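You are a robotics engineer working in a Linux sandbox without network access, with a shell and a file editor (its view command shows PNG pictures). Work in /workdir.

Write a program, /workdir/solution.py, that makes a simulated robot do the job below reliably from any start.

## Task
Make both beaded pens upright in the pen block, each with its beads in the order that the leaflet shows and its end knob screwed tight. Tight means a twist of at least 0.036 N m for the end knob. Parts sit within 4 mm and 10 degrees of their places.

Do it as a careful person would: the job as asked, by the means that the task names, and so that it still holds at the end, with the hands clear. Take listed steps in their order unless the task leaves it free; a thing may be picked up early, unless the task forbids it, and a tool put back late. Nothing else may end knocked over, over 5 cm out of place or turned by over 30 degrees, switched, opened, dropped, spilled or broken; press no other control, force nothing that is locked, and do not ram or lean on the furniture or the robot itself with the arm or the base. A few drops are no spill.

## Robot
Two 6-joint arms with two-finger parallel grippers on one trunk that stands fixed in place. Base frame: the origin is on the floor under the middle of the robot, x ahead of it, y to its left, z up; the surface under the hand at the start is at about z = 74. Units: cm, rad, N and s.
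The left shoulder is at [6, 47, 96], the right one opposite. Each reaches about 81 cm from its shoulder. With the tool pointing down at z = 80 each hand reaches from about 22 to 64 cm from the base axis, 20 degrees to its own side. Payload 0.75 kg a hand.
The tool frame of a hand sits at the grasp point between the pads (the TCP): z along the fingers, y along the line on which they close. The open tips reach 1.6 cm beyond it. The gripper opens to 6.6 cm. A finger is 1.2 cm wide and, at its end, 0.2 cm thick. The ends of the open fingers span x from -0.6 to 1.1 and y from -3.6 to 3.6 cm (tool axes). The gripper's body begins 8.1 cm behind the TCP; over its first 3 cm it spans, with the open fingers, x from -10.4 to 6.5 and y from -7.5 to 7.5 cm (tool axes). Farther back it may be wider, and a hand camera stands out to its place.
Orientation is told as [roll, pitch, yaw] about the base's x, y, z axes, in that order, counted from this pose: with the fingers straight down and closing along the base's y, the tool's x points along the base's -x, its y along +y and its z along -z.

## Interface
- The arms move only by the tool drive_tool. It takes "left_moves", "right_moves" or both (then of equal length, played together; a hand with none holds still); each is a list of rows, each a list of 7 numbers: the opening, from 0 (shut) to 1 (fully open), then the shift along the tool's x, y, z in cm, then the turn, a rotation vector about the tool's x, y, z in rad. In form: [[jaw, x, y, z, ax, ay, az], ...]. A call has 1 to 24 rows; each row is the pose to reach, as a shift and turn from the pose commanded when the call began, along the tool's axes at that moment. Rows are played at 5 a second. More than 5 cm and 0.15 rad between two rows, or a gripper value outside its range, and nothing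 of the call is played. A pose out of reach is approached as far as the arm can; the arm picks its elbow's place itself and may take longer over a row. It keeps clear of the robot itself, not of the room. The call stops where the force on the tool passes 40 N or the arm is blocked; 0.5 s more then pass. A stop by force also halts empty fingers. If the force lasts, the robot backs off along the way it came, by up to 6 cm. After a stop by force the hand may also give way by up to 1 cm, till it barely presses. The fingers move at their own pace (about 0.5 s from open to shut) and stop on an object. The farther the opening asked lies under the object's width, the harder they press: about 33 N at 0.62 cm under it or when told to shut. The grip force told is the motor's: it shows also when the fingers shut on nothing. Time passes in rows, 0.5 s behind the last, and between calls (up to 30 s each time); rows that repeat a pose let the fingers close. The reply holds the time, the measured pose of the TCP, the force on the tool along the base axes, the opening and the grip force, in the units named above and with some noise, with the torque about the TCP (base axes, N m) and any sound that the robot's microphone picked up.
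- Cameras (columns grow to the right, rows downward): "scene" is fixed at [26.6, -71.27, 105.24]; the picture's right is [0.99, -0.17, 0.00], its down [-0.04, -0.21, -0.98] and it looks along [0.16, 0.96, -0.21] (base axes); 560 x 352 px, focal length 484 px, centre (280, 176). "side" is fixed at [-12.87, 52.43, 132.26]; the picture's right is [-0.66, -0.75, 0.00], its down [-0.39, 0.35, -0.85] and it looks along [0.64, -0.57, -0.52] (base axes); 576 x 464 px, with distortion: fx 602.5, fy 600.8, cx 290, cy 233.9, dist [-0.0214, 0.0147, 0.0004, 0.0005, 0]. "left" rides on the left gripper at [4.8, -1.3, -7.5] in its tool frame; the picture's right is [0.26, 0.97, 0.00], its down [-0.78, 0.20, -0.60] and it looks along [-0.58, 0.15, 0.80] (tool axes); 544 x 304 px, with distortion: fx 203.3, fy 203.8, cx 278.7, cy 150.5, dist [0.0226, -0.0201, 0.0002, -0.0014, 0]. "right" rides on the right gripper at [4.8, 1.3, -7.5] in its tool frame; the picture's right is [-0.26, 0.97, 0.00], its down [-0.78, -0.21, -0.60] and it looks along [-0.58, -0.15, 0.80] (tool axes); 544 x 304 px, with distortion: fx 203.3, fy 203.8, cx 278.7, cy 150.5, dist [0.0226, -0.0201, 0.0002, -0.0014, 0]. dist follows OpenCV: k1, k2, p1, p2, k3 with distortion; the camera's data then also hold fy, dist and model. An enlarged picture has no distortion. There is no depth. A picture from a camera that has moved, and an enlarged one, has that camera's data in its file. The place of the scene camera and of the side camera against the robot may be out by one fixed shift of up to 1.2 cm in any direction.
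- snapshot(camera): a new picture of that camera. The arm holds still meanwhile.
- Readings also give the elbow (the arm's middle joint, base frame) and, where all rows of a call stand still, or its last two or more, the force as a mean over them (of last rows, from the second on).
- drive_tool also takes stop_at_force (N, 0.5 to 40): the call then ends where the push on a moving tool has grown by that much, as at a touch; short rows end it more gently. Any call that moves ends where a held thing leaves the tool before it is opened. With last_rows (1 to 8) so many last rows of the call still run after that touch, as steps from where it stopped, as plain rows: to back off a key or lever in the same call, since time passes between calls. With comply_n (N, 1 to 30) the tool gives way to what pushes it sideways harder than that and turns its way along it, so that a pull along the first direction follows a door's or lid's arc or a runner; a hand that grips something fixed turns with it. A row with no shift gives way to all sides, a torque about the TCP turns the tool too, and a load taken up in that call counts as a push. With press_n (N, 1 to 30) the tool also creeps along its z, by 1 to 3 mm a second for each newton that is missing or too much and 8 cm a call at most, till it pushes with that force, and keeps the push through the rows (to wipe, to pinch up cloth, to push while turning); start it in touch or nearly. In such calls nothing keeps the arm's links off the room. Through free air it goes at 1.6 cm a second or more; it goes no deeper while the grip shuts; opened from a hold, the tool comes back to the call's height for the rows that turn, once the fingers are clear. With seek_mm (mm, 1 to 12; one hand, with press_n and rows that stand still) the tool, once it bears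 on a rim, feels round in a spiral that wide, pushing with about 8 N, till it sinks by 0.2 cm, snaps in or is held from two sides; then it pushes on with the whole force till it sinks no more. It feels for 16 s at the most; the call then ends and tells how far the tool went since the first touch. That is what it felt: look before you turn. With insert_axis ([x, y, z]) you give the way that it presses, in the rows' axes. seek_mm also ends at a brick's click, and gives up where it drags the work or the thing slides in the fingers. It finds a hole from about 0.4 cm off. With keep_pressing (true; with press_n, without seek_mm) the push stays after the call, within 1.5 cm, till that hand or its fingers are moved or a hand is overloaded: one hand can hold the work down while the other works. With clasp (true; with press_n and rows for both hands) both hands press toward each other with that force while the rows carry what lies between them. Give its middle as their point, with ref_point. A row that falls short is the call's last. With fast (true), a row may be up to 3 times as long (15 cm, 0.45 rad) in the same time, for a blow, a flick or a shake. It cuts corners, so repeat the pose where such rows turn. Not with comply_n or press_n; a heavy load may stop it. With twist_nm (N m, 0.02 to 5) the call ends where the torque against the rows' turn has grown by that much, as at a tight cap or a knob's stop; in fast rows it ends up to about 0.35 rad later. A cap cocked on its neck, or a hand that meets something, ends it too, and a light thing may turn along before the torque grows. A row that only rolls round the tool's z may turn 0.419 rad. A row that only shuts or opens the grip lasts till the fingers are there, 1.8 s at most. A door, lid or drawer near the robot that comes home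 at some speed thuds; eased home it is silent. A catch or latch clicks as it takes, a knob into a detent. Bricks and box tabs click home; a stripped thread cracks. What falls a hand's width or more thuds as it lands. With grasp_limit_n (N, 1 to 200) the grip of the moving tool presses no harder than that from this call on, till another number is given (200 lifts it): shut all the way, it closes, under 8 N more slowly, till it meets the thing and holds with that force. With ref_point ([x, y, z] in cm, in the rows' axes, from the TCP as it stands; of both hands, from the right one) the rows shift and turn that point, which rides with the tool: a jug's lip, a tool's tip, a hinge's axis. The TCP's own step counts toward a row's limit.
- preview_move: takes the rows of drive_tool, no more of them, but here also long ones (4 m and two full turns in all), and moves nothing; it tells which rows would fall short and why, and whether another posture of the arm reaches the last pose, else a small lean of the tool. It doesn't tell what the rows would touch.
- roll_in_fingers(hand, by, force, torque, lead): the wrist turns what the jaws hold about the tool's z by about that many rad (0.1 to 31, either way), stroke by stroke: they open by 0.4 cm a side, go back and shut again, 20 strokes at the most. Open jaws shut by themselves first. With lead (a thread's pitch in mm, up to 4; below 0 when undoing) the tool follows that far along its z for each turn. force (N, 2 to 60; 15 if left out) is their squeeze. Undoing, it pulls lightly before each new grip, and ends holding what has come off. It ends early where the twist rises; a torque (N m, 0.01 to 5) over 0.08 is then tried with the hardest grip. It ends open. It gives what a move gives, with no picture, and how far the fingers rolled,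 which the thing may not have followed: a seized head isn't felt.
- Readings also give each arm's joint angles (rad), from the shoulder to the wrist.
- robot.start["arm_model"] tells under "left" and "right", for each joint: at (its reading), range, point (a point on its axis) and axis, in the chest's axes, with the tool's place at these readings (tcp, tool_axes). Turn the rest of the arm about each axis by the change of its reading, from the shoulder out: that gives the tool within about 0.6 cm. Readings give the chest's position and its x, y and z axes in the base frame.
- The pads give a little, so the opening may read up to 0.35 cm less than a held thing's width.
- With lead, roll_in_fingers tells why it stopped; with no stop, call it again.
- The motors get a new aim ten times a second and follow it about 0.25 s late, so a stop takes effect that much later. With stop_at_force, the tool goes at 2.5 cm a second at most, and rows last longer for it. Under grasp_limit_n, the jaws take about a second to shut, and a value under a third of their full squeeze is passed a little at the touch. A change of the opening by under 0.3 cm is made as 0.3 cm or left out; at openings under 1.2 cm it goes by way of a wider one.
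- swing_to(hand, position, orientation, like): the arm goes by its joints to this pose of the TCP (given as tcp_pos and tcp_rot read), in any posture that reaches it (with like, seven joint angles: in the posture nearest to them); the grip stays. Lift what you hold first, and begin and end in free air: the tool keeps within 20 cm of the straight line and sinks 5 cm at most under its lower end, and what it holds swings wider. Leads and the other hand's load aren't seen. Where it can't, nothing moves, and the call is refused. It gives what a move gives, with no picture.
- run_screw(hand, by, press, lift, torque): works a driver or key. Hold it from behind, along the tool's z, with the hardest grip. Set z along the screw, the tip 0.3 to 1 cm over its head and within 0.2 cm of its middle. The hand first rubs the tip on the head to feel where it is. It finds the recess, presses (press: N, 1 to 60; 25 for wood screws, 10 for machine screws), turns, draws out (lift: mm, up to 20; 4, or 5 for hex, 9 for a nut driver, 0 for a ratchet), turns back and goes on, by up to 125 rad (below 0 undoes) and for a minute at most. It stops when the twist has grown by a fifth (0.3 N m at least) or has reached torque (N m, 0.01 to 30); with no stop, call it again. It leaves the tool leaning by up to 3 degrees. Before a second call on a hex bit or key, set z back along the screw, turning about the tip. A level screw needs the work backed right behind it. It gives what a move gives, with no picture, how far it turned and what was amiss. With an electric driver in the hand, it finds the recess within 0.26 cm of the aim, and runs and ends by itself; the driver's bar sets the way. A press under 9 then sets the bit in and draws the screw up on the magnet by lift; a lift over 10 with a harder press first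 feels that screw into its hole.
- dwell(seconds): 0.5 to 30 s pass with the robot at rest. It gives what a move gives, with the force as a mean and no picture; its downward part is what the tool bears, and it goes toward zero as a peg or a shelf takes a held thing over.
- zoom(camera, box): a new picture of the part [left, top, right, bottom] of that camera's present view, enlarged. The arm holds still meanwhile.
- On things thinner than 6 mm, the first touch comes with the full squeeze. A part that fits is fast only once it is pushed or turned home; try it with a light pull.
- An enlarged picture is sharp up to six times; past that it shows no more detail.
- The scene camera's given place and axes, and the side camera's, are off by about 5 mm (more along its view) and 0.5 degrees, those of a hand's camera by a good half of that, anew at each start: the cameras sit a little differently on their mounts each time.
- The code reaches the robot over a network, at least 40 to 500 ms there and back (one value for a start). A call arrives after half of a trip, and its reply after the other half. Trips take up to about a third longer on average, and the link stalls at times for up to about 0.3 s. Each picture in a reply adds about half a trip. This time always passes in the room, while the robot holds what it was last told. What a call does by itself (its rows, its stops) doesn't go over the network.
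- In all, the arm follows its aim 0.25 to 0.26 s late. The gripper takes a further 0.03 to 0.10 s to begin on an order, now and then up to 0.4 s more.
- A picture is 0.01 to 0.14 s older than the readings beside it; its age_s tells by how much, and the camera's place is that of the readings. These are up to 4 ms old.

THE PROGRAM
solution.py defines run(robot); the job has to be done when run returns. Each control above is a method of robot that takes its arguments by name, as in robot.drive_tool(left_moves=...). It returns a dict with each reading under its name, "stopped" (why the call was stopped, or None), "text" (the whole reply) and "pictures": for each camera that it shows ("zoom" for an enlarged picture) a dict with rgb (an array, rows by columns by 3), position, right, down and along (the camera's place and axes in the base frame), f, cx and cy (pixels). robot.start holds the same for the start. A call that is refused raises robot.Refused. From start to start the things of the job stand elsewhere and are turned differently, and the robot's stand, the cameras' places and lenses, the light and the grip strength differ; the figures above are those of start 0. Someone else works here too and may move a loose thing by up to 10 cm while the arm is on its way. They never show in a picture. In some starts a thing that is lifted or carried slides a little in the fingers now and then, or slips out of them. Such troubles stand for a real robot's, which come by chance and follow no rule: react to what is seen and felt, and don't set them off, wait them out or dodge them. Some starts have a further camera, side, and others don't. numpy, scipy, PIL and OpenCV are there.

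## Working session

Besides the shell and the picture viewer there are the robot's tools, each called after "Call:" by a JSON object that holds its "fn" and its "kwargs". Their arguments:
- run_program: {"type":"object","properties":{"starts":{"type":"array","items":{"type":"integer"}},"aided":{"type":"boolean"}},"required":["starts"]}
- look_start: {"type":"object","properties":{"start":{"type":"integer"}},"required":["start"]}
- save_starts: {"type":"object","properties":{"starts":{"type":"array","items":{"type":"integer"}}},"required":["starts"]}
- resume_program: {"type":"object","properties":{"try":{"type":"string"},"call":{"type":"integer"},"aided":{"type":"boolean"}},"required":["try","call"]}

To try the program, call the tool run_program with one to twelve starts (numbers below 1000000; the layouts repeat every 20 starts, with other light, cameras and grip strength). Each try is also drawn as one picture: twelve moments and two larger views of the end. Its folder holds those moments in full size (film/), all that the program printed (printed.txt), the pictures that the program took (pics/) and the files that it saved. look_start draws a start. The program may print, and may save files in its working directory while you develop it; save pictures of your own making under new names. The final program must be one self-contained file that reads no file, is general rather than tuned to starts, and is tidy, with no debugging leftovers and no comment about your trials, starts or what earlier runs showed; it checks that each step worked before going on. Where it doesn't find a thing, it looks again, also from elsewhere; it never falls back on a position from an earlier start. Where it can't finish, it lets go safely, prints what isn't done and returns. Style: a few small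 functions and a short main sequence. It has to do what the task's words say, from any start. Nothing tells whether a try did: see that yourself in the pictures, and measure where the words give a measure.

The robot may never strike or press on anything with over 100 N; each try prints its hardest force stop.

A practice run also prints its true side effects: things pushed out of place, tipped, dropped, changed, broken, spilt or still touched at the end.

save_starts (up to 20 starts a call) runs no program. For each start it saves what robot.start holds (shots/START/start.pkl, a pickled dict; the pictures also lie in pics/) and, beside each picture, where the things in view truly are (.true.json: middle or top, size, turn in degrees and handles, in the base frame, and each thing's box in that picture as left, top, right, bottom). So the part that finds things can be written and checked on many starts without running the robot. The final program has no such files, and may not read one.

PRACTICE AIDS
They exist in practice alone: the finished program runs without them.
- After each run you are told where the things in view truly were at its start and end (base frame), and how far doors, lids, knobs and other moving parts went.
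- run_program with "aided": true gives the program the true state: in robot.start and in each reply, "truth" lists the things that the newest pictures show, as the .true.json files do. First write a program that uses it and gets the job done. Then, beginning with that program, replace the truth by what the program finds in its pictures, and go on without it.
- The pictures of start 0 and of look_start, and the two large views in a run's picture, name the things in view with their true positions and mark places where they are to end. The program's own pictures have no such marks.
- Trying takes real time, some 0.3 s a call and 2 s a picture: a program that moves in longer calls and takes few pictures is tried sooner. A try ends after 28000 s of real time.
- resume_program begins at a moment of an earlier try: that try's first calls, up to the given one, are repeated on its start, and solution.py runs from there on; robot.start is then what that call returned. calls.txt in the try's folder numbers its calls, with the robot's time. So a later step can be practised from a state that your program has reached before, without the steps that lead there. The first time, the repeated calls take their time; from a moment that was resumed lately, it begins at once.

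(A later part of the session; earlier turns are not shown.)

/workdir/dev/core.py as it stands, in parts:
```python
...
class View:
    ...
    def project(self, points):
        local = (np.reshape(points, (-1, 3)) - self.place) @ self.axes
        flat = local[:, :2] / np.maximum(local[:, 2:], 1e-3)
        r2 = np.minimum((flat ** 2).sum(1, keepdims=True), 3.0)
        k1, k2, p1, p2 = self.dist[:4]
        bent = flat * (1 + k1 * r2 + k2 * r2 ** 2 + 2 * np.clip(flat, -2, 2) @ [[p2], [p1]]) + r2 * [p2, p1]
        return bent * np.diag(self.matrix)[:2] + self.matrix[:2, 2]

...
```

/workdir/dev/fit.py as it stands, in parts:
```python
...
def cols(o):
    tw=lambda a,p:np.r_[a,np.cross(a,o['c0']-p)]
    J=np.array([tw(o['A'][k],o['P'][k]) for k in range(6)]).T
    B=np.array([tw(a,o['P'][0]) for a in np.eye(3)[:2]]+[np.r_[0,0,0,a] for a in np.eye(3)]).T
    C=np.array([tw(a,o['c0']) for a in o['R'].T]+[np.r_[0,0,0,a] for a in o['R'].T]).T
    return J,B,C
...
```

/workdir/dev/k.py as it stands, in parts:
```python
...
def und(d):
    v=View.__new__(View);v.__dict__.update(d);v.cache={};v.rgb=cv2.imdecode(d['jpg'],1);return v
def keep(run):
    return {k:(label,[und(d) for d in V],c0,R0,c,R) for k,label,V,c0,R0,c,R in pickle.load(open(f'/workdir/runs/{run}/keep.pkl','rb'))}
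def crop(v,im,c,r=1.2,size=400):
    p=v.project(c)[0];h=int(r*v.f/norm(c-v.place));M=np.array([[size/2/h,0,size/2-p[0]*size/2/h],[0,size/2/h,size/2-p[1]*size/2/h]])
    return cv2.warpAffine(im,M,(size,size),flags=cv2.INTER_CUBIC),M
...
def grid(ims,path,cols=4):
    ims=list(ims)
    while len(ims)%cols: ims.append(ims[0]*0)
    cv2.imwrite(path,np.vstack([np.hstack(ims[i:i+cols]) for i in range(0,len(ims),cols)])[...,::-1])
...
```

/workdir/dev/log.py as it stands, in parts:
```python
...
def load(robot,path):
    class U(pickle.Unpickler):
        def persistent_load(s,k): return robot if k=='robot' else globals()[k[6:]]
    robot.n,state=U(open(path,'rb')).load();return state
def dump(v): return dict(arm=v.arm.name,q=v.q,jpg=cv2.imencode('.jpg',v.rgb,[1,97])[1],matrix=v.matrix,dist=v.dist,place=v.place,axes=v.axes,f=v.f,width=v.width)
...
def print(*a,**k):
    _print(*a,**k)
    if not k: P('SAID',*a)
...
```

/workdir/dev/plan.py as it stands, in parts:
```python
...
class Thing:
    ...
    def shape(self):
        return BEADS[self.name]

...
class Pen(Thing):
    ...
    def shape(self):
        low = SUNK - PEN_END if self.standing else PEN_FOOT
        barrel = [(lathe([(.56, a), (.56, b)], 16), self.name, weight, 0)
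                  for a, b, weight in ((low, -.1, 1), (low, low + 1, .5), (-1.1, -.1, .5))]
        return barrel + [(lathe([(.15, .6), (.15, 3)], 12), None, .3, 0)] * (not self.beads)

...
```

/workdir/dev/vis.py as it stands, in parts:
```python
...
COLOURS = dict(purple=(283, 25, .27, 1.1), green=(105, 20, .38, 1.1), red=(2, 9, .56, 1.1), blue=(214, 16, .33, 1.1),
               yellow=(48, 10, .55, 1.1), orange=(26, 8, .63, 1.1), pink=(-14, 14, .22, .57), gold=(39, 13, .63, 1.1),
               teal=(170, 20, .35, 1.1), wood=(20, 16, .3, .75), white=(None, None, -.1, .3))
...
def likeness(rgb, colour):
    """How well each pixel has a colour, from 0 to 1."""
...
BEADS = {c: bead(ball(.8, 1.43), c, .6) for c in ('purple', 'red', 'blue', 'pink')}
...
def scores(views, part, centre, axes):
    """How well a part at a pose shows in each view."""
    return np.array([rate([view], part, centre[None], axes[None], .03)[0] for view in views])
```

```bash
cd /workdir; cat dev/log.py; cat dev/x_peg_hold.py; cat dev/ed.py; ls runs | tail -30
```

```text
# ======== development harness (not part of the final program)
import pickle, time, traceback
np.set_printoptions(precision=2,suppress=True,linewidth=200)
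class Rec:
    def __init__(s,r,n=0): s.r,s.n,s.start,s.Refused,s.t=r,n,r.start,r.Refused,0
    def __getattr__(s,k):
        f=getattr(s.r,k)
        def g(**kw):
            s.n+=1;r=f(**kw);s.t=r.get('time',s.t)
            for key in r:
                if ('sound' in key or 'heard' in key) and r[key]: P('SOUND',r[key])
            if r.get('stopped'): P('STOP',r['stopped'])
            if 'truth' in r and 'pictures' in r and r['pictures']: TRUTH[:]=r['truth']
            return r
        return g
TRUTH=[];ROBOT=[None];OUT=open('log.txt','w');SHOWN=[];KEEP=[]
def P(*a): print(f'{ROBOT[0].n:4d}',*a,file=OUT,flush=True)
class Pk(pickle.Pickler):
    def persistent_id(s,o):
        if isinstance(o,Rec): return 'robot'
        if isinstance(o,type) and globals().get(o.__name__) is o and o.__module__==__name__: return 'class '+o.__name__
def save(name,state):
    with open(f'ck_{name}.pkl','wb') as f: Pk(f,2).dump((ROBOT[0].n,state))
def load(robot,path):
    class U(pickle.Unpickler):
        def persistent_load(s,k): return robot if k=='robot' else globals()[k[6:]]
    robot.n,state=U(open(path,'rb')).load();return state
def dump(v): return dict(arm=v.arm.name,q=v.q,jpg=cv2.imencode('.jpg',v.rgb,[1,97])[1],matrix=v.matrix,dist=v.dist,place=v.place,axes=v.axes,f=v.f,width=v.width)
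def draw(v,part,c,R):
    im=v.rgb.copy()
    for corners,colour,w,face in part:
        if face and face*R[:,2]@unit(v.place-c)<.15: continue
        for x in outlines(v.project(c+corners@R.T).astype(np.float32)[None])[0][0]: cv2.circle(im,tuple(np.clip(x*16,-1e6,1e6).astype(int).tolist()),20,(0,0,255),-1,cv2.LINE_AA,4)
    return im
LAST=[];RECENT=[]
class Abort(Exception): pass
Thing.last,Thing.missed,Bench.home=None,(),None
def safely(f,*a,**k):
    try: f(*a,**k)
    except Abort: raise
    except Exception as e: P('HOOKERR',repr(e)[:100])
def hook(name,after=None,before=None):
    owner=Arm if hasattr(Arm,name) else Bench if hasattr(Bench,name) else None
    f=getattr(owner,name) if owner else globals()[name]
    def g(*a,**k):
        if before: safely(before,*a,**k)
        r=None
        try:
            r=f(*a,**k);return r
        finally:
            if after: safely(after,r,*a,**k)
    setattr(owner,name,g) if owner else globals().__setitem__(name,g)
def note_fit(r,views,part,c,R,*a):
    if r: LAST.append((views,part,r,c,R))
def shown(label,pose=None,part=None):
    if not LAST: return ''
    views=LAST[-1][0];views,p,(c,R,s),c0,R0=max([l for l in LAST if l[0] is views or l[0][0] is views[0] and len(l[0])==len(views)],key=lambda l:l[2][2]);LAST.clear()
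    if pose is not None: c,R=pose[:2]
    p=part or p;S=scores(views,p,c,R);k=len(SHOWN);KEEP.append((k,label,[dump(v) for v in views],c0,R0,c,R))
    for v,x in zip(views,S):
        im=cv2.resize(draw(v,p,c,R),(326,182),interpolation=cv2.INTER_AREA);cv2.putText(im,f'{len(SHOWN)} {label} {x:.2f}',(3,14),0,.45,(255,0,0),1,cv2.LINE_AA);SHOWN.append(im)
    return f'#{k} {label} {c} moved {c-c0} tilt {np.degrees(np.arccos(np.clip(R[2,2],-1,1))):.0f} sc {S}'
def flush():
    pickle.dump(KEEP,open('keep.pkl','wb'))
    for k in range(0,len(SHOWN),30):
        T=SHOWN[k:k+30]
        while len(T)%5: T.append(T[0]*0)
        cv2.imwrite(f'sheet{k//30}.jpg',np.vstack([np.hstack(T[i:i+5]) for i in range(0,len(T),5)])[...,::-1])
def info(a):
    r=a.reply;n=a.name;p,R=a.pose();return f"{n[0]} {p} lean {np.arccos(np.clip(-R[2,2],-1,1)):.2f} w {a.width} F {np.array(r[n+'_ft_force'])}"
def loose(r,views,name,c):
    s=shown(name,r,BEADS[name]);P(' ',s,'body',scores(views,BEADS[name][:1],*r))
HOLD=[None]
def held(r,arm):
    P(' ',shown('held').split(' [')[0],'hold',arm.hold[0],'was',HOLD[0][0],'turned %.1f'%np.degrees(np.arccos(min(1,arm.hold[1][:,2]@HOLD[0][1][:,2]))),'sc',SHOWNSC(),'w',arm.width)
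def SHOWNSC():
    k,l,V,c0,R0,c,R=KEEP[-1];return LASTSC[0]
LASTSC=[0]
hook('fit',lambda r,*a:(note_fit(r,*a),r and LASTSC.__setitem__(0,round(max(l[2][2] for l in LAST[-2:]),2))))
hook('fit_loose',loose)
for _n in ('check_hold','check_pen_hold'): hook(_n,held,lambda arm:(HOLD.__setitem__(0,arm.hold),LAST and P(' ',shown('fit'))))
for _n in ('examine_pen','find_hole','leave_standing','hover_over_rod','size_up'): hook(_n,lambda r,*a,_n=_n:P(' ',shown(_n)))
hook('grip',lambda r,a,o,*f:o==0 and P('  grip',info(a)))
hook('release',None,lambda a,o:P('  release',a.held,a.carried()[0],info(a)))
STEPS=[]
def sunk(r,a,point,goal,*x,**k):
    near=[s for s in STEPS if -3.5<s[2]<6][-6:]
    P('  sunk',r,a.held,'n',len(STEPS),*(' '.join('%.1f'%x for x in s) +' |' for s in near),*(['end',-a.miss(point,goal)*10,'f %.1f'%a.bearing_down()]));GOAL[0]=None
GOAL=[None]
hook('sink',sunk,lambda a,p,g,*x,**k:(STEPS.clear(),GOAL.__setitem__(0,(p,g))))
hook('nudge',None,lambda a,*x,**k:GOAL[0] and STEPS.append([*-a.miss(*GOAL[0])*10,a.bearing_down()]))
def rel(t,h): return ((t.carried()[0] if t.held else t.pose()[0]+t.pose()[1]@KNOB_PAD)-h.carried()[0])@h.carried()[1]
hook('stays_on',lambda r,t,h:P('  stays',r,t.pose()[0],t.width,h.carried()[0]),lambda t,h:P('  pull',rel(t,h),t.pose()[0],h.carried()[0]))
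FILL=[]
hook('filled',lambda r,v,t:FILL.append(round(r,2)))
def seated(r,views,bead):
    bare=LAST.pop()[2][2];P(' ',shown('seat'),r,'bare %.2f'%bare,'filled',FILL);FILL.clear()
hook('is_seated',seated);hook('inspect',lambda r,*a:(P('  filled',FILL,'lean',r[0],(r[1][:2]*1e3).round()),FILL.clear()))
hook('come_over',lambda r,b,a,pen,*x:r and P(' ',shown('whole'),'tip',r[1]+PEN_END*r[2][:,2]))
hook('look_around',lambda r,b:r and P('  stock',b.block.centre,*(f'{t.name} {t.centre if t.centre is None else t.centre.round(0)}'+' standing'*getattr(t,'standing',0) for t in b.pens+b.loose)))
hook('pick',lambda r,b,a,t,place,*x:P('  picked',t,a.hold and a.hold[0]))
hook('roll',lambda r,a,*x,**k:'twist_nm' in k and P('  roll',r,'q5 %.2f'%a.q[5],rel(a,BENCH[0].holder),'w',a.width,'M',a.reply['left_moment'][2],a.reply['right_moment'][2]))
hook('measure_end',lambda r,h,p,z:P(' ',z>8.3 and LAST.pop()[2][2].round(2),shown('end'),'pen tilt',r[:2,2]))
hook('choose_for_closing',lambda r,*a:r and P('  holder',r[0].name,r[3]))
hook('ease_off',lambda r,b,a,t,*x:P('  EASED',t))
hook('draw_block',lambda r,b,pen,s:P('  DRAWN',pen,s,b.block.centre,np.degrees(bearing(b.block.axes[:,0])).round(),r and info(r)))
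hook('size_up',lambda r,b,*a:b.holder and P('   seen',(r[2][:2,2]*1e3).round(),'believed',(b.holder.carried()[1][:2,2]*1e3).round(),'hand',unit(-b.holder.pose()[1][:2,2])))
UPR=[0]
hook('set_upright',lambda *a:UPR.__setitem__(0,0),lambda b,p,aim:(UPR.__setitem__(0,1),P('  AIM',p,(aim[:2]*1e3).round())))
hook('follow',lambda r,a,*x,**k:UPR[0] and a.held and P('    tilt',(a.carried()[1][:2,2]*1e3).round(),'foot',a.carried()[0]+PEN_FOOT*a.carried()[1][:,2]))
hook('survey',lambda r,*a:P('survey',r and len(r)))
ABORT=[99];_print=print
def print(*a,**k):
    _print(*a,**k)
    if not k: P('SAID',*a)
def recovering(*a):
    P('RECOVER');ABORT[0]-=1
    if ABORT[0]<0: raise Abort()
hook('recover',None,recovering)
BENCH=[None];STEP=[0];SKIP=[0];UNTIL=[999]
_attempt=attempt
def attempt(step,bench,*things):
    STEP[0]+=1
    if STEP[0]>UNTIL[0]: raise Trouble('until')
    if STEP[0]<SKIP[0]: return
    if step is not bring_forward:
        P(f'== {STEP[0]} t={ROBOT[0].t:.0f}',step.__name__,*things);save(str(STEP[0]),bench)
    try: return _attempt(step,bench,*things)
    finally:
        if LAST: safely(lambda:P(' ',shown('end')))
_run=run;RESUME=None
def run(robot):
    robot=ROBOT[0]=Rec(robot);made=Bench.__init__
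    def init(self,r):
        global RESUME
        if isinstance(RESUME,list): RESUME=min(RESUME,key=lambda p:abs(load(robot,p).arms[0].reply['time']-robot.start['time']))
        if RESUME:
            self.__dict__=load(robot,RESUME).__dict__;SKIP[0]=int(RESUME.split('_')[-1][:-4]);STEP[0]=12-len(self.loose)
            for a in self.arms: a.pair=self.arms
        else: made(self,r)
        BENCH[0]=self
    Bench.__init__=init
    try: _run(robot)
    except Exception:
        P(traceback.format_exc());_print(traceback.format_exc()[-150:])
    finally:
        P('END t=%.0f cpu %.0f'%(robot.t,time.process_time()));flush();pass

# ---- peg experiment
def hold_board(bench, arm, part):
    other, bench.holder = bench.arms[arm.side > 0], arm
    room = bench.room()
    flat = cv2.erode((np.abs(bench.fixed - BOARD) < .01).astype(np.uint8), disc(.6)) > 0
    spots = CELLS[::5, ::5][flat[::5, ::5]]
    spots = np.c_[spots, np.full(len(spots), BOARD)]
    axes = attitudes(HEADINGS, [.3, .5, .7, .9])[0]
    options = []
    for spot in spots[norm(spots - part.centre, axis=1) < 11]:
        places = spot - axes @ FINGERTIP
        cost = sum(room.cost(other, places + z * UP, axes, 0) for z in (.7, 3.5)) + norm(spot - part.centre)
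        options.append((cost.min(), places[cost.argmin()], axes[cost.argmin()], spot))
    cost, place, axes, spot = min(options, key=lambda o: o[0])
    P('press at',spot,cost,axes[:,2])
    other.grip(0)
    travel(room, other, other.reach(place + 3.5 * UP, axes))
    come_down(other, FINGERTIP, place, axes, .8)
    P(info(other),other.bearing_down())
    other.play([other.aim] * 12, press_n=20, insert_axis=list(-axes[2]), keep_pressing=True)
    P(other.reply['text'][:400])
    P(info(other),other.bearing_down())
    return other

def pick(bench, arm, thing, place, axes, opening):
    arm.opening = opening
    travel(bench.room(), bench.use(arm), arm.reach(place + 3.5 * UP, axes))
    touch_down(arm, place, axes)
    arm.grip(0,7)
    other=hold_board(bench,arm,thing)
    ims=[];c=thing.centre.copy()
    def shot(label):
        v=arm.look(c-.5*UP,4);im=cv2.resize(v.rgb,(480,268));p=v.project([c,c-.75*UP,c-1.2*UP])*480/v.rgb.shape[1]
        for x in p: cv2.circle(im,tuple(int(a) for a in x),2,(255,0,255),-1)
        cv2.putText(im,label,(3,14),0,.5,(255,0,0),1);ims.append(im)
        P(label,np.degrees(turn_of(arm.pose()[1]@axes.T)),info(arm),'%.1f'%arm.bearing_down(),info(other),'%.1f'%other.bearing_down())
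    try:
        shot('open')
        arm.grip(0,25);shot('grip')
        p0=arm.pose()[0]
        for z in range(9):
            for _ in range(2): arm.nudge(np.zeros(3),np.append(p0[:2],arm.pose()[0][2]+.4))
            shot('lift %.1f'%z)
            if arm.pose()[0][2]>p0[2]+2: break
    finally:
        ims.append(cv2.resize(arm.robot.snapshot(camera='scene')['pictures']['scene']['rgb'],(480,268)))
        while len(ims)%3: ims.append(ims[0]*0)
        cv2.imwrite('exp.jpg',np.vstack([np.hstack(ims[i:i+3]) for i in range(0,len(ims),3)])[...,::-1])
    raise Abort()
import sys
def sub(f,a,b,n=1):
    p=f'/workdir/dev/{f}.py';s=open(p).read()
    assert s.count(a)>=1,(f,a)
    assert n!=1 or s.count(a)==1,(f,a,s.count(a))
    open(p,'w').write(s.replace(a,b))
def between(f,a,z,b):
    p=f'/workdir/dev/{f}.py';s=open(p).read();i=s.index(a);j=s.index(z,i+1) if z else len(s)
    open(p,'w').write(s[:i]+b+s[j:])
053_start37
054_start37
055_start37
056_start40
056_start41
056_start42
056_start43
056_start44
056_start45
056_start46
056_start47
056_start48
056_start49
056_start50
056_start51
057_start38
058_start38
059_start38
060_start52
060_start53
060_start54
060_start55
060_start56
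060_start57
060_start58
060_start59
060_start60
060_start61
060_start62
060_start63
```

```bash
cd /workdir; grep -n -E "purple|seat|SAID|==" runs/060_start54/log.txt | cut -c1-220 | head -40
cat > dev/_v.py <<'E'
exec(open('/workdir/dev/k.py').read())
K=keep('060_start54')
ims=[]
for k,(label,V,c0,R0,c,R) in K.items():
    if label in('purple','seat') and k<30:
        for v in V:
            im,M=crop(v,v.rgb,c,1.2,260)
            m=np.zeros(v.rgb.shape[:2],np.uint8)
            cv2.fillConvexPoly(m,cv2.convexHull(v.project(c+.85*BEADS['purple'][0][0]@R.T).astype(np.int32)),1)
            hsv=cv2.cvtColor(v.rgb.astype(np.float32)/255,cv2.COLOR_RGB2HSV)[m>0]
            print(k,label,np.percentile(hsv,[20,50,80],axis=0).T.round(2).tolist())
            cv2.putText(im,f'{k} {label}',(3,14),0,.45,(255,0,0),1);ims.append(im)
grid(ims[:15],'/tmp/a.jpg',5)
E
dev/py dev/_v.py
```

```text
1:   0 == 1 t=0 g
3:  50   stock [41.2  1.2 77.8] pink [45. 27. 76.] teal [45. 21. 76.] purple [ 57. -21.  75.] green [57. -6. 75.] red [ 52. -17.  76.] blue [60. -4. 75.] pink [ 37. -14.  76.] orange [60. 11. 75.] yellow [34. -8. 75.] go
4:  50 == 2 t=78 level_with_block
6:  55 == 15 t=118 stand_pen pink pen
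17:  93 == 16 t=178 stand_pen teal pen
28: 130 == 17 t=231 bead_up pink pen 1
29: 135   #16 purple [ 57.57 -21.32  74.77] moved [-0.    0.01  0.  ] tilt 0 sc [0.76 0.8 ] body [0.32 0.34]
32: 142   picked purple bead [0.36 0.   1.36]
36: 157   sunk True purple bead n 6 -0.6 -0.1 4.2 -3.1 | -0.1 0.3 1.7 -1.4 | -0.6 -0.1 -0.8 -1.9 | 0.2 0.4 -2.0 -1.0 | end [-0.58 -0.2  -5.39] f -0.8
37: 159   release purple bead [45.2   1.27 84.19] r [45.09  1.02 85.55] lean 0.45 w 1.44 F [1.1 1.5 3.3]
38: 162   #23 seat [45.21  1.17 83.87] moved [ 0.01 -0.1   0.11] tilt 0 sc [0.39] False bare 0.25 filled [0.03]
39: 167   #24 seat [45.17  1.14 83.95] moved [ 0.09 -0.33  0.1 ] tilt 1 sc [0.36 0.37] False bare 0.15 filled [0.13, 0.27]
40: 167 SAID the purple bead is not on its pen
43: 217   stock [41.09  1.16 77.8 ] pink [45.  1. 83.] standing teal [37.  1. 83.] standing purple None green [57. -6. 75.] red [ 52. -17.  76.] blue [60. -4. 75.] pink [ 37. -14.  76.] orange [60. 11. 75.] yellow [34. -
45: 267   stock [41.09  1.16 77.8 ] pink [45.  1. 83.] standing teal [37.  1. 83.] standing purple None green [57. -6. 75.] red [ 52. -17.  76.] blue [60. -4. 75.] pink [ 37. -14.  76.] orange [60. 11. 75.] yellow [34. -
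46: 267 SAID the purple bead is not to be found
49: 317   stock [41.09  1.16 77.8 ] pink [45.  1. 83.] standing teal [37.  1. 83.] standing purple None green [57. -6. 75.] red [ 52. -17.  76.] blue [60. -4. 75.] pink [ 37. -14.  76.] orange [60. 11. 75.] yellow [34. -
51: 367   stock [41.09  1.16 77.8 ] pink [45.  1. 83.] standing teal [37.  1. 83.] standing purple None green [57. -6. 75.] red [ 52. -17.  76.] blue [60. -4. 75.] pink [ 37. -14.  76.] orange [60. 11. 75.] yellow [34. -
52: 367 SAID the purple bead is not to be found
55: 417   stock [41.09  1.16 77.8 ] pink [45.  1. 83.] standing teal [37.  1. 83.] standing purple None green [57. -6. 75.] red [ 52. -17.  76.] blue [60. -4. 75.] pink [ 37. -14.  76.] orange [60. 11. 75.] yellow [34. -
57: 467   stock [41.09  1.16 77.8 ] pink [45.  1. 83.] standing teal [37.  1. 83.] standing purple None green [57. -6. 75.] red [ 52. -17.  76.] blue [60. -4. 75.] pink [ 37. -14.  76.] orange [60. 11. 75.] yellow [34. -
58: 467 SAID the purple bead is not to be found
61: 517   stock [41.09  1.16 77.8 ] pink [45.  1. 83.] standing teal [37.  1. 83.] standing purple None green [57. -6. 75.] red [ 52. -17.  76.] blue [60. -4. 75.] pink [ 37. -14.  76.] orange [60. 11. 75.] yellow [34. -
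63: 567   stock [41.09  1.16 77.8 ] pink [45.  1. 83.] standing teal [37.  1. 83.] standing purple None green [57. -6. 75.] red [ 52. -17.  76.] blue [60. -5. 75.] pink [ 37. -14.  76.] orange [60. 11. 75.] yellow [34. -
64: 567 SAID the purple bead is not to be found
65: 567 SAID Trying again does not help.
66: 568 SAID The pink pen still needs its purple bead, its gold bead, its white bead, its green bead, its red bead, its knob screwed tight.
67: 568 SAID The teal pen still needs its yellow bead, its blue bead, its orange bead, its gold bead, its pink bead, its knob screwed tight.
16 purple [[306.12, 308.0, 309.71], [0.44, 0.46, 0.48], [0.4, 0.48, 0.56]]
16 purple [[305.85, 308.31, 311.47], [0.43, 0.45, 0.47], [0.38, 0.51, 0.62]]
23 seat [[315.0, 319.29, 323.08], [0.4, 0.44, 0.47], [0.26, 0.29, 0.31]]
24 seat [[310.91, 316.0, 320.45], [0.41, 0.44, 0.46], [0.38, 0.45, 0.55]]
24 seat [[308.24, 310.91, 315.43], [0.42, 0.45, 0.47], [0.35, 0.4, 0.48]]
```

View /tmp/a.jpg

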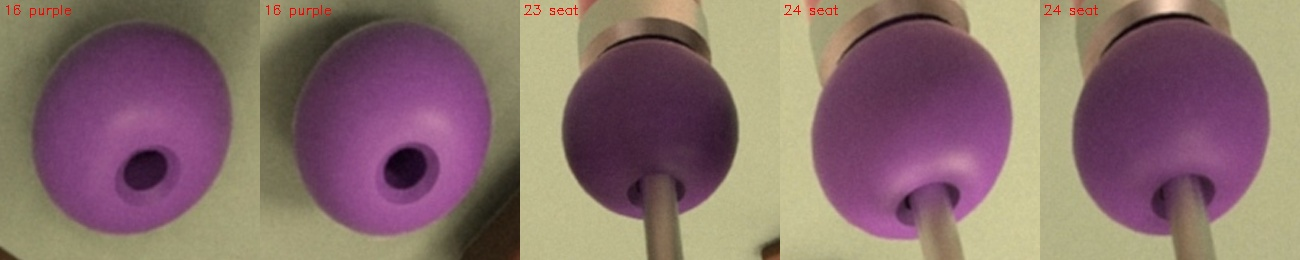

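```bash
cd /workdir; cat > dev/_v.py <<'E'
exec(open('/workdir/dev/k.py').read())
import collections
runs=[p.split('/')[-2] for p in sorted(glob.glob('/workdir/runs/0[3-6]*/keep.pkl'))]
seen={}
for r in runs:
    n=int(r.split('start')[1])
    sz=os.path.getsize(f'/workdir/runs/{r}/keep.pkl')
    if sz>seen.get(n,(0,))[0]: seen[n]=(sz,r)
out=[]
for n,(sz,r) in sorted(seen.items()):
    try: raw=pickle.load(open(f'/workdir/runs/{r}/keep.pkl','rb'))
    except Exception as e: continue
    name=None
    for k,label,V,c0,R0,c,R in raw:
        if label in BEADS: name=label
        if label in BEADS and label!='knob' or label=='seat' and name not in (None,'knob'):
            for d in V:
                v=und(d)
                m=np.zeros(v.rgb.shape[:2],np.uint8)
                cv2.fillConvexPoly(m,cv2.convexHull(v.project(c+.85*BEADS[name][0][0]@R.T).astype(np.int32)),1)
                px=v.rgb[m>0]
                if len(px)<100: continue
                px=px[np.random.default_rng(0).integers(0,len(px),400)]
                sc=scores([v],BEADS[name][:1],c,R)[0]
                out.append((n,d['arm'],name,label=='seat',sc,px))
pickle.dump(out,open('/tmp/cols.pkl','wb'))
print(len(out),sorted(seen))
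E
time dev/py dev/_v.py
```

```text
2056 [0, 2, 5, 8, 9, 13, 15, 18, 20, 21, 22, 23, 24, 25, 26, 27, 28, 29, 30, 31, 32, 33, 34, 35, 36, 37, 38, 39, 40, 41, 42, 43, 44, 45, 46, 47, 48, 49, 50, 51, 52, 53, 54, 55, 56, 57, 58, 59, 60, 61, 62, 63]
real	0m15.502s
user	0m13.151s
sys	0m2.646s
```

```bash
cd /workdir; cat > dev/_v.py <<'E'
exec(open('/workdir/dev/k.py').read())
out=pickle.load(open('/tmp/cols.pkl','rb'))
for name in COLOURS:
    rows=[]
    for n,arm,nm,seat,sc,px in out:
        if nm!=name or sc<.25: continue
        hsv=cv2.cvtColor(px[None].astype(np.float32)/255,cv2.COLOR_RGB2HSV)[0]
        h0=COLOURS[name][0] or 0
        h=(hsv[:,0]-h0+180)%360-180+h0
        rows.append((n,seat,np.median(h),np.median(hsv[:,1]),np.median(hsv[:,2]),likeness(px[None],name).mean(),sc))
    if not rows: continue
    a=np.array(rows,float)
    print(name,COLOURS[name],len(a))
    for lab,i in (('hue',2),('sat',3),('val',4),('fill',5)):
        print('   ',lab,np.percentile(a[:,i],[0,2,10,50,90,98,100]).round(2))
    w=a[np.argsort(a[:,5])[:6]]
    print('    worst',[(int(x[0]),int(x[1]),round(x[2]),round(x[3],2),round(x[5],2)) for x in w])
E
dev/py dev/_v.py; cat dev/map.py
```

```text
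purple (283, 25, 0.27, 1.1) 190
    hue [266.51 269.01 272.73 280.   292.82 307.87 319.35]
    sat [0.36 0.38 0.41 0.46 0.49 0.51 0.52]
    val [0.19 0.23 0.27 0.42 0.55 0.63 0.71]
    fill [0.03 0.48 0.89 0.96 0.99 1.   1.  ]
    worst [(54, 1, 319, np.float64(0.44), np.float64(0.03)), (54, 1, 316, np.float64(0.44), np.float64(0.13)), (54, 1, 311, np.float64(0.45), np.float64(0.26)), (54, 0, 308, np.float64(0.45), np.float64(0.43)), (54, 0, 308, np.float64(0.46), np.float64(0.5)), (18, 1, 303, np.float64(0.39), np.float64(0.69))]
green (105, 20, 0.38, 1.1) 190
    hue [ 94.84  98.08 101.29 106.88 110.63 114.71 117.19]
    sat [0.46 0.49 0.5  0.53 0.56 0.58 0.59]
    val [0.18 0.22 0.27 0.42 0.53 0.58 0.67]
    fill [0.78 0.87 0.93 0.96 0.98 0.99 1.  ]
    worst [(45, 1, 102, np.float64(0.57), np.float64(0.78)), (59, 1, 105, np.float64(0.48), np.float64(0.84)), (24, 0, 108, np.float64(0.51), np.float64(0.85)), (61, 1, 107, np.float64(0.56), np.float64(0.85)), (31, 1, 111, np.float64(0.5), np.float64(0.87)), (58, 1, 112, np.float64(0.46), np.float64(0.87))]
red (2, 9, 0.56, 1.1) 184
    hue [-1.57  0.    0.51  1.57  3.2   4.17  5.32]
    sat [0.65 0.68 0.69 0.71 0.74 0.76 0.76]
    val [0.26 0.3  0.35 0.56 0.71 0.78 0.81]
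    fill [0.77 0.88 0.93 0.98 1.   1.   1.  ]
    worst [(33, 0, 1, np.float64(0.68), np.float64(0.77)), (33, 0, 1, np.float64(0.69), np.float64(0.8)), (8, 1, 1, np.float64(0.68), np.float64(0.85)), (48, 1, 0, np.float64(0.68), np.float64(0.86)), (25, 1, 4, np.float64(0.75), np.float64(0.89)), (58, 1, 1, np.float64(0.65), np.float64(0.91))]
blue (214, 16, 0.33, 1.1) 181
    hue [210.91 212.52 213.6  215.11 216.63 217.54 217.71]
    sat [0.45 0.5  0.54 0.6  0.64 0.66 0.68]
    val [0.22 0.24 0.27 0.48 0.61 0.67 0.73]
    fill [0.86 0.9  0.94 0.98 1.   1.   1.  ]
    worst [(2, 0, 215, np.float64(0.56), np.float64(0.86)), (42, 1, 211, np.float64(0.45), np.float64(0.86)), (55, 1, 215, np.float64(0.54), np.float64(0.88)), (35, 1, 214, np.float64(0.55), np.float64(0.88)), (49, 1, 215, np.float64(0.46), np.float64(0.91)), (51, 1, 214, np.float64(0.5), np.float64(0.92))]
yellow (48, 10, 0.55, 1.1) 179
    hue [39.31 41.83 42.73 45.3  47.51 49.   49.62]
    sat [0.71 0.74 0.75 0.8  0.83 0.85 0.85]
    val [0.28 0.34 0.38 0.67 0.85 0.94 0.99]
    fill [0.69 0.9  0.96 0.99 1.   1.   1.  ]
    worst [(37, 1, 39, np.float64(0.79), np.float64(0.69)), (34, 1, 40, np.float64(0.81), np.float64(0.73)), (44, 0, 50, np.float64(0.73), np.float64(0.85)), (49, 1, 40, np.float64(0.79), np.float64(0.85)), (51, 1, 42, np.float64(0.8), np.float64(0.93)), (47, 0, 47, np.float64(0.8), np.float64(0.93))]
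orange (26, 8, 0.63, 1.1) 171
    hue [22.71 23.55 23.89 24.78 25.96 26.25 27.02]
    sat [0.74 0.77 0.78 0.81 0.84 0.85 0.85]
    val [0.31 0.35 0.4  0.66 0.83 0.96 0.98]
    fill [0.9  0.93 0.96 0.98 0.99 1.   1.  ]
    worst [(48, 1, 24, np.float64(0.78), np.float64(0.9)), (44, 0, 25, np.float64(0.77), np.float64(0.91)), (48, 0, 26, np.float64(0.78), np.float64(0.92)), (58, 1, 24, np.float64(0.74), np.float64(0.93)), (28, 1, 25, np.float64(0.8), np.float64(0.93)), (32, 1, 24, np.float64(0.81), np.float64(0.94))]
pink (-14, 14, 0.22, 0.57) 154
    hue [-25.6  -22.89 -18.54 -13.5   -8.43  -4.57   0.  ]
    sat [0.37 0.42 0.43 0.45 0.47 0.5  0.51]
    val [0.3  0.33 0.38 0.65 0.79 0.89 1.  ]
    fill [0.53 0.82 0.92 0.95 0.98 1.   1.  ]
    worst [(42, 1, 0, np.float64(0.48), np.float64(0.53)), (42, 0, -4, np.float64(0.47), np.float64(0.74)), (58, 0, -26, np.float64(0.42), np.float64(0.77)), (9, 1, -3, np.float64(0.47), np.float64(0.82)), (40, 1, -5, np.float64(0.46), np.float64(0.83)), (58, 0, -25, np.float64(0.42), np.float64(0.85))]
gold (39, 13, 0.63, 1.1) 309
    hue [30.97 36.6  38.27 40.32 43.21 47.39 53.09]
    sat [0.5  0.58 0.7  0.76 0.8  0.82 0.84]
    val [0.18 0.38 0.43 0.61 0.85 0.98 0.99]
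    fill [0.34 0.39 0.76 0.93 0.96 0.98 0.99]
    worst [(43, 0, 31, np.float64(0.62), np.float64(0.34)), (51, 0, 48, np.float64(0.57), np.float64(0.36)), (46, 0, 46, np.float64(0.59), np.float64(0.37)), (43, 0, 53, np.float64(0.56), np.float64(0.37)), (55, 0, 48, np.float64(0.57), np.float64(0.38)), (44, 0, 47, np.float64(0.55), np.float64(0.38))]
white (None, None, -0.1, 0.3) 207
    hue [ 12.    26.49  31.08  37.5   49.22  60.   108.  ]
    sat [0.01 0.04 0.07 0.14 0.22 0.25 0.28]
    val [0.34 0.39 0.46 0.69 0.84 0.93 0.98]
    fill [0.34 0.62 0.73 0.91 0.97 1.   1.  ]
    worst [(61, 1, 37, np.float64(0.22), np.float64(0.34)), (27, 1, 39, np.float64(0.16), np.float64(0.47)), (9, 1, 35, np.float64(0.28), np.float64(0.5)), (46, 1, 34, np.float64(0.18), np.float64(0.51)), (26, 1, 45, np.float64(0.17), np.float64(0.62)), (34, 1, 27, np.float64(0.28), np.float64(0.64))]


# ---------------------------------------------------------------- the table from above

TABLE, BOARD, CELL = 74.0, 74.9, .2
XS, YS = np.arange(16, 84, CELL), np.arange(-56, 56, CELL)
CELLS = lattice(XS, YS).reshape(len(XS), len(YS), 2)
STENCIL = CELL * np.arange(-75, 76)


def cell(points):
    """The index into a map of the table at some points."""
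    return tuple(np.clip(np.rint((points[..., k] - axis[0]) / CELL).astype(int), 0, len(axis) - 1)
                 for k, axis in enumerate((XS, YS)))


def disc(radius):
    reach = np.arange(-int(radius / CELL + .5), int(radius / CELL + .5) + 1)
    return (np.hypot(*np.meshgrid(reach, reach)) <= radius / CELL + .3).astype(np.uint8)


def sample(view, image, points):
    """What an image of a view shows at some points; NaN outside it and where the black hands hide them."""
    hands = cv2.morphologyEx((view.rgb.max(2) < 70).astype(np.uint8), cv2.MORPH_OPEN, np.ones((15, 15)), borderValue=0)
    image = image.astype(np.float32)
    image[cv2.dilate(hands, np.ones((9, 9))) > 0] = np.nan
    pixels = view.project(points).reshape(*points.shape[:2], 2).astype(np.float32)
    return cv2.remap(image, pixels, None, cv2.INTER_LINEAR, borderValue=(np.nan,) * 4)


def level(z):
    return np.dstack([CELLS, np.full(CELLS.shape[:2], z)])


def mosaic(views, z):
    """The plane at a height as most views show it."""
    stack = np.sort([sample(v, v.rgb, level(z)) for v in views], 0)
    middle = np.isfinite(stack).sum(0, keepdims=True) // 2
    return np.nan_to_num(np.take_along_axis(stack, middle, 0)[0])


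def carve(views):
    """How high things may stand: all that no two views see the table through."""
    ground, coarse, heights = mosaic(views, TABLE), CELLS[::3, ::3], np.arange(TABLE + .6, TABLE + 22, .7)
    points = np.concatenate([np.dstack([coarse, np.full(coarse.shape[:2], z)]) for z in heights])
    clear, seen = np.zeros((2, *points.shape[:2]))
    for view in views:
        change = np.log(sample(view, view.rgb, level(TABLE)) + 10) - np.log(ground + 10)
        change = np.abs(change - np.nanmedian(change[::4, ::4], (0, 1))).max(2)
        change = cv2.dilate(np.nan_to_num(change, nan=-1), np.ones((3, 3)))
        drop = (view.place[2] - TABLE) / np.maximum(view.place[2] - points[..., 2:], 1e-3)
        feet = (view.place[:2] + (points[..., :2] - view.place[:2]) * drop - CELLS[0, 0]) / CELL
        behind = cv2.remap(change, feet[..., ::-1].astype(np.float32), None, cv2.INTER_NEAREST, borderValue=-1)
        seen += behind >= 0
        clear += (behind >= 0) & (behind < .13)
    solid = ((seen >= 3) & (clear < np.maximum(2, .2 * seen))).reshape(len(heights), *coarse.shape[:2])
    top = TABLE + .7 * np.cumprod(solid, 0).sum(0)
    return cv2.resize(top, None, fx=3, fy=3, interpolation=cv2.INTER_NEAREST)[1:len(XS) + 1, 1:len(YS) + 1]


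def slopes(points):
    """The heights of steep slopes, as the leaflet's, that lead up to some points; strays don't count."""
    cones = points[:, 2] - 2.1 * norm(CELLS[1::4, 1::4, None] - points[:, :2], axis=3)
    third = np.sort(np.dstack([cones, np.full((*cones.shape[:2], 3), TABLE)]), 2)[..., -3]
    return cv2.resize(third.astype(np.float32), (len(YS), len(XS)))


def average(maps):
    """The mean of the views' maps, a little less where few views see a place."""
    return (np.nansum(maps, 0) / (np.isfinite(maps).sum(0) + .5)).astype(np.float32)


def coloured(views, colour, z):
    """The share of the views that show a colour at each place of a plane."""
    return average([sample(v, likeness(v.rgb, colour), level(z)) for v in views])


def gleaming(views, radius, z):
    """The share of the views that show a bright spot of some size at each place of a plane."""
    maps = []
    for view in views:
        tone = sample(view, cv2.GaussianBlur(np.log(view.rgb[..., 0] + 10.0), (0, 0), .7), level(z))
        whole = np.nan_to_num(tone, nan=9)
        spot, around = (cv2.morphologyEx(whole, cv2.MORPH_OPEN, disc(k * radius)) for k in (.5, 1.35))
        maps.append(np.tanh((spot - around) / .1) + 0 * tone)
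    return average(maps)


def stencil(image, yaw, regions):
    """At each place, a weighted sum of a map's means over some regions around it."""
    u, v = (lattice(STENCIL, STENCIL) @ about(2, yaw)[:2, :2]).T.reshape(2, len(STENCIL), -1)
    kernel = sum(weight * mask / mask.sum() for weight, mask in regions(u, v))
    rim = min(np.flatnonzero(kernel.any(0))[0], np.flatnonzero(kernel.any(1))[0])
    return cv2.filter2D(image, -1, kernel[rim:len(kernel) - rim, rim:len(kernel) - rim].astype(np.float32))


def find_oblong(image, length, width, holes=()):
    """The best place for a rectangle in a map: its score, its centre and its axes."""
    def regions(u, v):
        outside = np.maximum(np.abs(u) - length / 2, np.abs(v) - width / 2)
        gaps = [(-.25, np.hypot(u - at, v) < .5) for at in holes]
        return [(1, outside < -.1), (-.5, np.abs(outside - .9) < .5)] + gaps

    yaw = 0
    for step in (.1, .012):
        yaw = max(yaw + step * np.arange(-16, 16) if step > .05 else yaw + step * np.arange(-6, 7),
                  key=lambda angle: stencil(image, angle, regions).max())
    score = stencil(image, yaw, regions)
    return score.max(), CELLS[np.unravel_index(score.argmax(), score.shape)], about(2, yaw)


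def blobs(image, radius, inside=1, outside=-1):
    """At each place, a weighted sum of a map's means over a disc and over a ring around it."""
    return stencil(image, 0, lambda u, v: [(inside, np.hypot(u, v) < .85 * radius),
                                           (outside, np.abs(np.hypot(u, v) - radius - .7) < .3)])


def summits(score, least):
    """The cells of a map's local maxima."""
    return map(tuple, np.argwhere((score >= cv2.dilate(score, disc(1.0))) & (score > least)))


def find_spots(views, name, levels, mat):
    """Scores and places that look like a bead or a knob; levels are heights with maps of where it may be."""
    colour, radius = ('white', .55) if name == 'knob' else (name, RADIUS[name])
    backdrop = dict(white=-.4, gold=.2).get(colour, 0) * coloured(views, 'wood', BOARD)
    backdrop += .2 * (mat - 1) * (name == 'knob')
    maps = []
    for z, free in levels:
        share = coloured(views, colour, z)
        score = blobs(share, radius) + blobs(backdrop.astype(np.float32), radius, 0, 1)
        if name == 'white':
            score = np.maximum(score, blobs(share * gleaming(views, radius, z), .9, 1, -2))
        maps.append(score * free)
    best, score = np.argmax(maps, 0), np.max(maps, 0)
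    return [(score[at], np.append(CELLS[at], levels[best[at]][0])) for at in summits(score, .12)]
```

```bash
cd /workdir; grep -h " seat " runs/0[4-6]*/log.txt | grep False | sed 's/.*sc /sc /' | sort | uniq | head -40; echo; grep -h " seat " runs/056*/log.txt runs/060*/log.txt | grep True | sed 's/.*filled //' | tr -d '[],' | awk '{m=0;for(i=1;i<=NF;i++) if($i>m)m=$i; print m}' | sort -n | head -8 | xargs; grep -h "  filled" runs/056*/log.txt runs/060*/log.txt | sed 's/.*filled \[//; s/\].*//' | tr -d ',' | awk '{mn=1;for(i=1;i<NF;i+=2){m=($i>$(i+1))?$i:$(i+1); if(m<mn)mn=m}; print mn}' | sort -n | head -12 | xargs; sed -n '/== 20/,/== 21/p' runs/060_start57/log.txt | cut -c1-260 | head -30
```

```text
sc [0.08 0.11] False bare 0.25 filled []
sc [0.11 0.1 ] False bare 0.27 filled []
sc [0.12 0.15] False bare 0.18 filled []
sc [0.12 0.16] False bare 0.18 filled []
sc [0.15 0.17] False bare 0.25 filled []
sc [0.15] False bare 0.20 filled []
sc [0.17] False bare 0.27 filled []
sc [0.18] False bare 0.17 filled []
sc [0.19] False bare 0.31 filled []
sc [0.21] False bare 0.17 filled []
sc [0.23] False bare 0.20 filled []
sc [0.23] False bare 0.27 filled []
sc [0.24] False bare 0.21 filled []
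sc [0.26] False bare 0.17 filled []
sc [0.27] False bare 0.18 filled []
sc [0.28] False bare 0.18 filled []
sc [0.35] False bare 0.21 filled [0.3]
sc [0.36 0.37] False bare 0.15 filled [0.13, 0.27]
sc [0.39] False bare 0.25 filled [0.03]

0.37 0.47 0.52 0.66 0.67 0.7 0.72 0.74
0.51 0.58 0.58 0.59 0.6 0.62 0.62 0.62 0.62 0.62 0.63 0.63
 320 == 20 t=606 bead_up teal pen 2
 324   #46 blue [ 46.08 -18.19  76.12] moved [ 0.    0.   -0.01] tilt 0 sc [1.01 1.01] body [0.56 0.56]
 330   sunk True None n 4 0.3 -0.1 4.9 -0.7 | -0.1 -0.3 2.2 -0.4 | end [-0.03 -0.39  0.18] f -0.4
 331   grip r [ 46.06 -18.23  77.34] lean 0.30 w 1.59 F [-2.5 -0.6  2.9]
 334   EASED blue bead
 384 survey 24
 384   stock [34.84  3.86 77.8 ] pink [39.  4. 83.] standing teal [31.  4. 83.] standing green [51. -9. 75.] red [32. -6. 75.] blue [ 53. -34.  76.] pink [39. -3. 75.] orange [ 30. -15.  75.] gold [ 40. -14.  76.] white [46.  2. 75.] knob [28. 13. 75.] knob [4
 388   #48 blue [ 52.72 -34.12  75.84] moved [ 0.01 -0.02 -0.04] tilt 81 sc [0.2  0.18] body [0.16 0.1 ]
 392   #50 blue [ 53.   -29.99  75.67] moved [ 0.  0. -0.] tilt 79 sc [0.16 0.27] body [0.16 0.15]
 396   #52 blue [ 45.82 -18.51  75.7 ] moved [-0.03 -0.06  0.14] tilt 40 sc [0.16 0.31] body [0.09 0.06]
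 400   #54 blue [ 54.05 -32.23  74.6 ] moved [-0.02  0.01 -0.07] tilt 51 sc [0.19 0.18] body [0.13 0.14]
 400 SAID the blue bead is not to be found
 400 RECOVER
 451 survey 24
 451   stock [34.84  3.86 77.8 ] pink [39.  4. 83.] standing teal [31.  4. 83.] standing green [51. -9. 75.] red [32. -6. 75.] blue [ 52. -31.  75.] pink [38. -3. 75.] orange [ 30. -15.  75.] gold [ 40. -14.  76.] white [46.  2. 75.] knob [44. 14. 75.] knob [2
 455   #56 blue [ 51.85 -31.96  74.05] moved [ 0.09  0.06 -0.39] tilt 0 sc [0.22 0.13] body [0.14 0.14]
 505 survey 24
 505   stock [34.84  3.86 77.8 ] pink [39.  4. 83.] standing teal [31.  4. 83.] standing green [51. -9. 75.] red [32. -6. 75.] blue [ 53. -30.  75.] pink [38. -3. 75.] orange [ 30. -15.  75.] gold [ 40. -14.  76.] white [46.  2. 75.] knob [28. 14. 75.] knob [4
 509   #58 blue [ 53.   -30.    75.64] moved [-0.01 -0.03  0.03] tilt 0 sc [0.12 0.15] body [0.11 0.15]
 513   #60 blue [ 52.78 -34.35  74.15] moved [-0.03 -0.03 -0.57] tilt 0 sc [0.17 0.2 ] body [0.12 0.13]
 517   #62 blue [ 46.34 -18.72  74.48] moved [ 0.6  -0.17 -1.22] tilt 0 sc [0.15 0.21] body [0.05 0.07]
 521   #64 blue [ 53.89 -32.19  76.  ] moved [-0. -0. -0.] tilt 0 sc [0.11 0.16] body [0.11 0.16]
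 521 SAID the blue bead is not to be found
 521 RECOVER
 572 survey 24
 572   stock [34.84  3.86 77.8 ] pink [39.  4. 83.] standing teal [31.  4. 83.] standing green [51. -9. 75.] red [32. -6. 75.] blue [ 52. -32.  75.] pink [38. -3. 75.] orange [ 30. -15.  75.] gold [ 40. -15.  76.] white [45.  2. 76.] knob [28. 14. 75.] knob [4
 576   #66 blue [ 51.88 -31.99  73.94] moved [ 0.05  0.04 -0.28] tilt 0 sc [0.21 0.14] body [0.14 0.14]
 626 survey 24
 626   stock [34.84  3.86 77.8 ] pink [39.  4. 83.] standing teal [31.  4. 83.] standing green [51. -9. 75.] red [32. -6. 75.] blue [ 53. -30.  75.] pink [38. -3. 75.] orange [ 30. -15.  75.] gold [ 40. -14.  76.] white [45.  2. 76.] knob [28. 14. 75.] knob [4
 630   #68 blue [ 53.04 -29.37  75.22] moved [ 0.01 -0.01 -0.02] tilt 34 sc [0.21 0.16] body [0.14 0.12]
```

```bash
cd /workdir; ls runs/05[0-5]_start37/ | head -60; grep -l EASED runs/*/log.txt; cat dev/x_peg.py
```

```text
runs/050_start37/:
calls.txt
ck_20.pkl
exp.jpg
film
film.png
keep.pkl
log.txt
pics
printed.txt
sheet0.jpg
solution.py

runs/051_start37/:
calls.txt
ck_20.pkl
exp.jpg
film
film.png
keep.pkl
log.txt
pics
printed.txt
sheet0.jpg
solution.py

runs/052_start37/:
calls.txt
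ck_20.pkl
exp.jpg
film
film.png
keep.pkl
log.txt
pics
printed.txt
sheet0.jpg
solution.py

runs/053_start37/:
calls.txt
ck_20.pkl
exp.jpg
film
film.png
keep.pkl
log.txt
pics
printed.txt
sheet0.jpg
solution.py

runs/054_start37/:
calls.txt
ck_20.pkl
exp.jpg
film
film.png
keep.pkl
log.txt
runs/056_start41/log.txt
runs/056_start46/log.txt
runs/060_start57/log.txt
runs/060_start61/log.txt

# ---- peg experiment
def pick(bench, arm, thing, place, axes, opening):
    arm.opening = opening
    travel(bench.room(), bench.use(arm), arm.reach(place + 3.5 * UP, axes))
    touch_down(arm, place, axes)
    ims=[];c=thing.centre.copy()
    def shot(label):
        v=arm.look(c-.5*UP,3);im=cv2.resize(v.rgb,(400,224));p=v.project([c,c-.75*UP,c-1.2*UP])*400/v.rgb.shape[1]
        for x in p: cv2.circle(im,tuple(int(a) for a in x),2,(255,0,255),-1)
        cv2.putText(im,label,(3,14),0,.5,(255,0,0),1);ims.append(im);f=filled(v,thing)
        P(label,'%.2f'%f,info(arm),'%.1f'%arm.bearing_down())
        if f<.15: raise Abort()
    try:
        for k in range(5):
            arm.grip(0,7);shot('light')
            arm.glide(place-.4*UP,axes,touching=True);shot('down')
            arm.grip(opening);arm.glide(place+.1*UP,axes,touching=True);shot('open')
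    finally:
        ims.append(cv2.resize(arm.robot.snapshot(camera='scene')['pictures']['scene']['rgb'],(400,224)))
        while len(ims)%4: ims.append(ims[0]*0)
        cv2.imwrite('exp.jpg',np.vstack([np.hstack(ims[i:i+4]) for i in range(0,len(ims),4)])[...,::-1])
    raise Abort()
```

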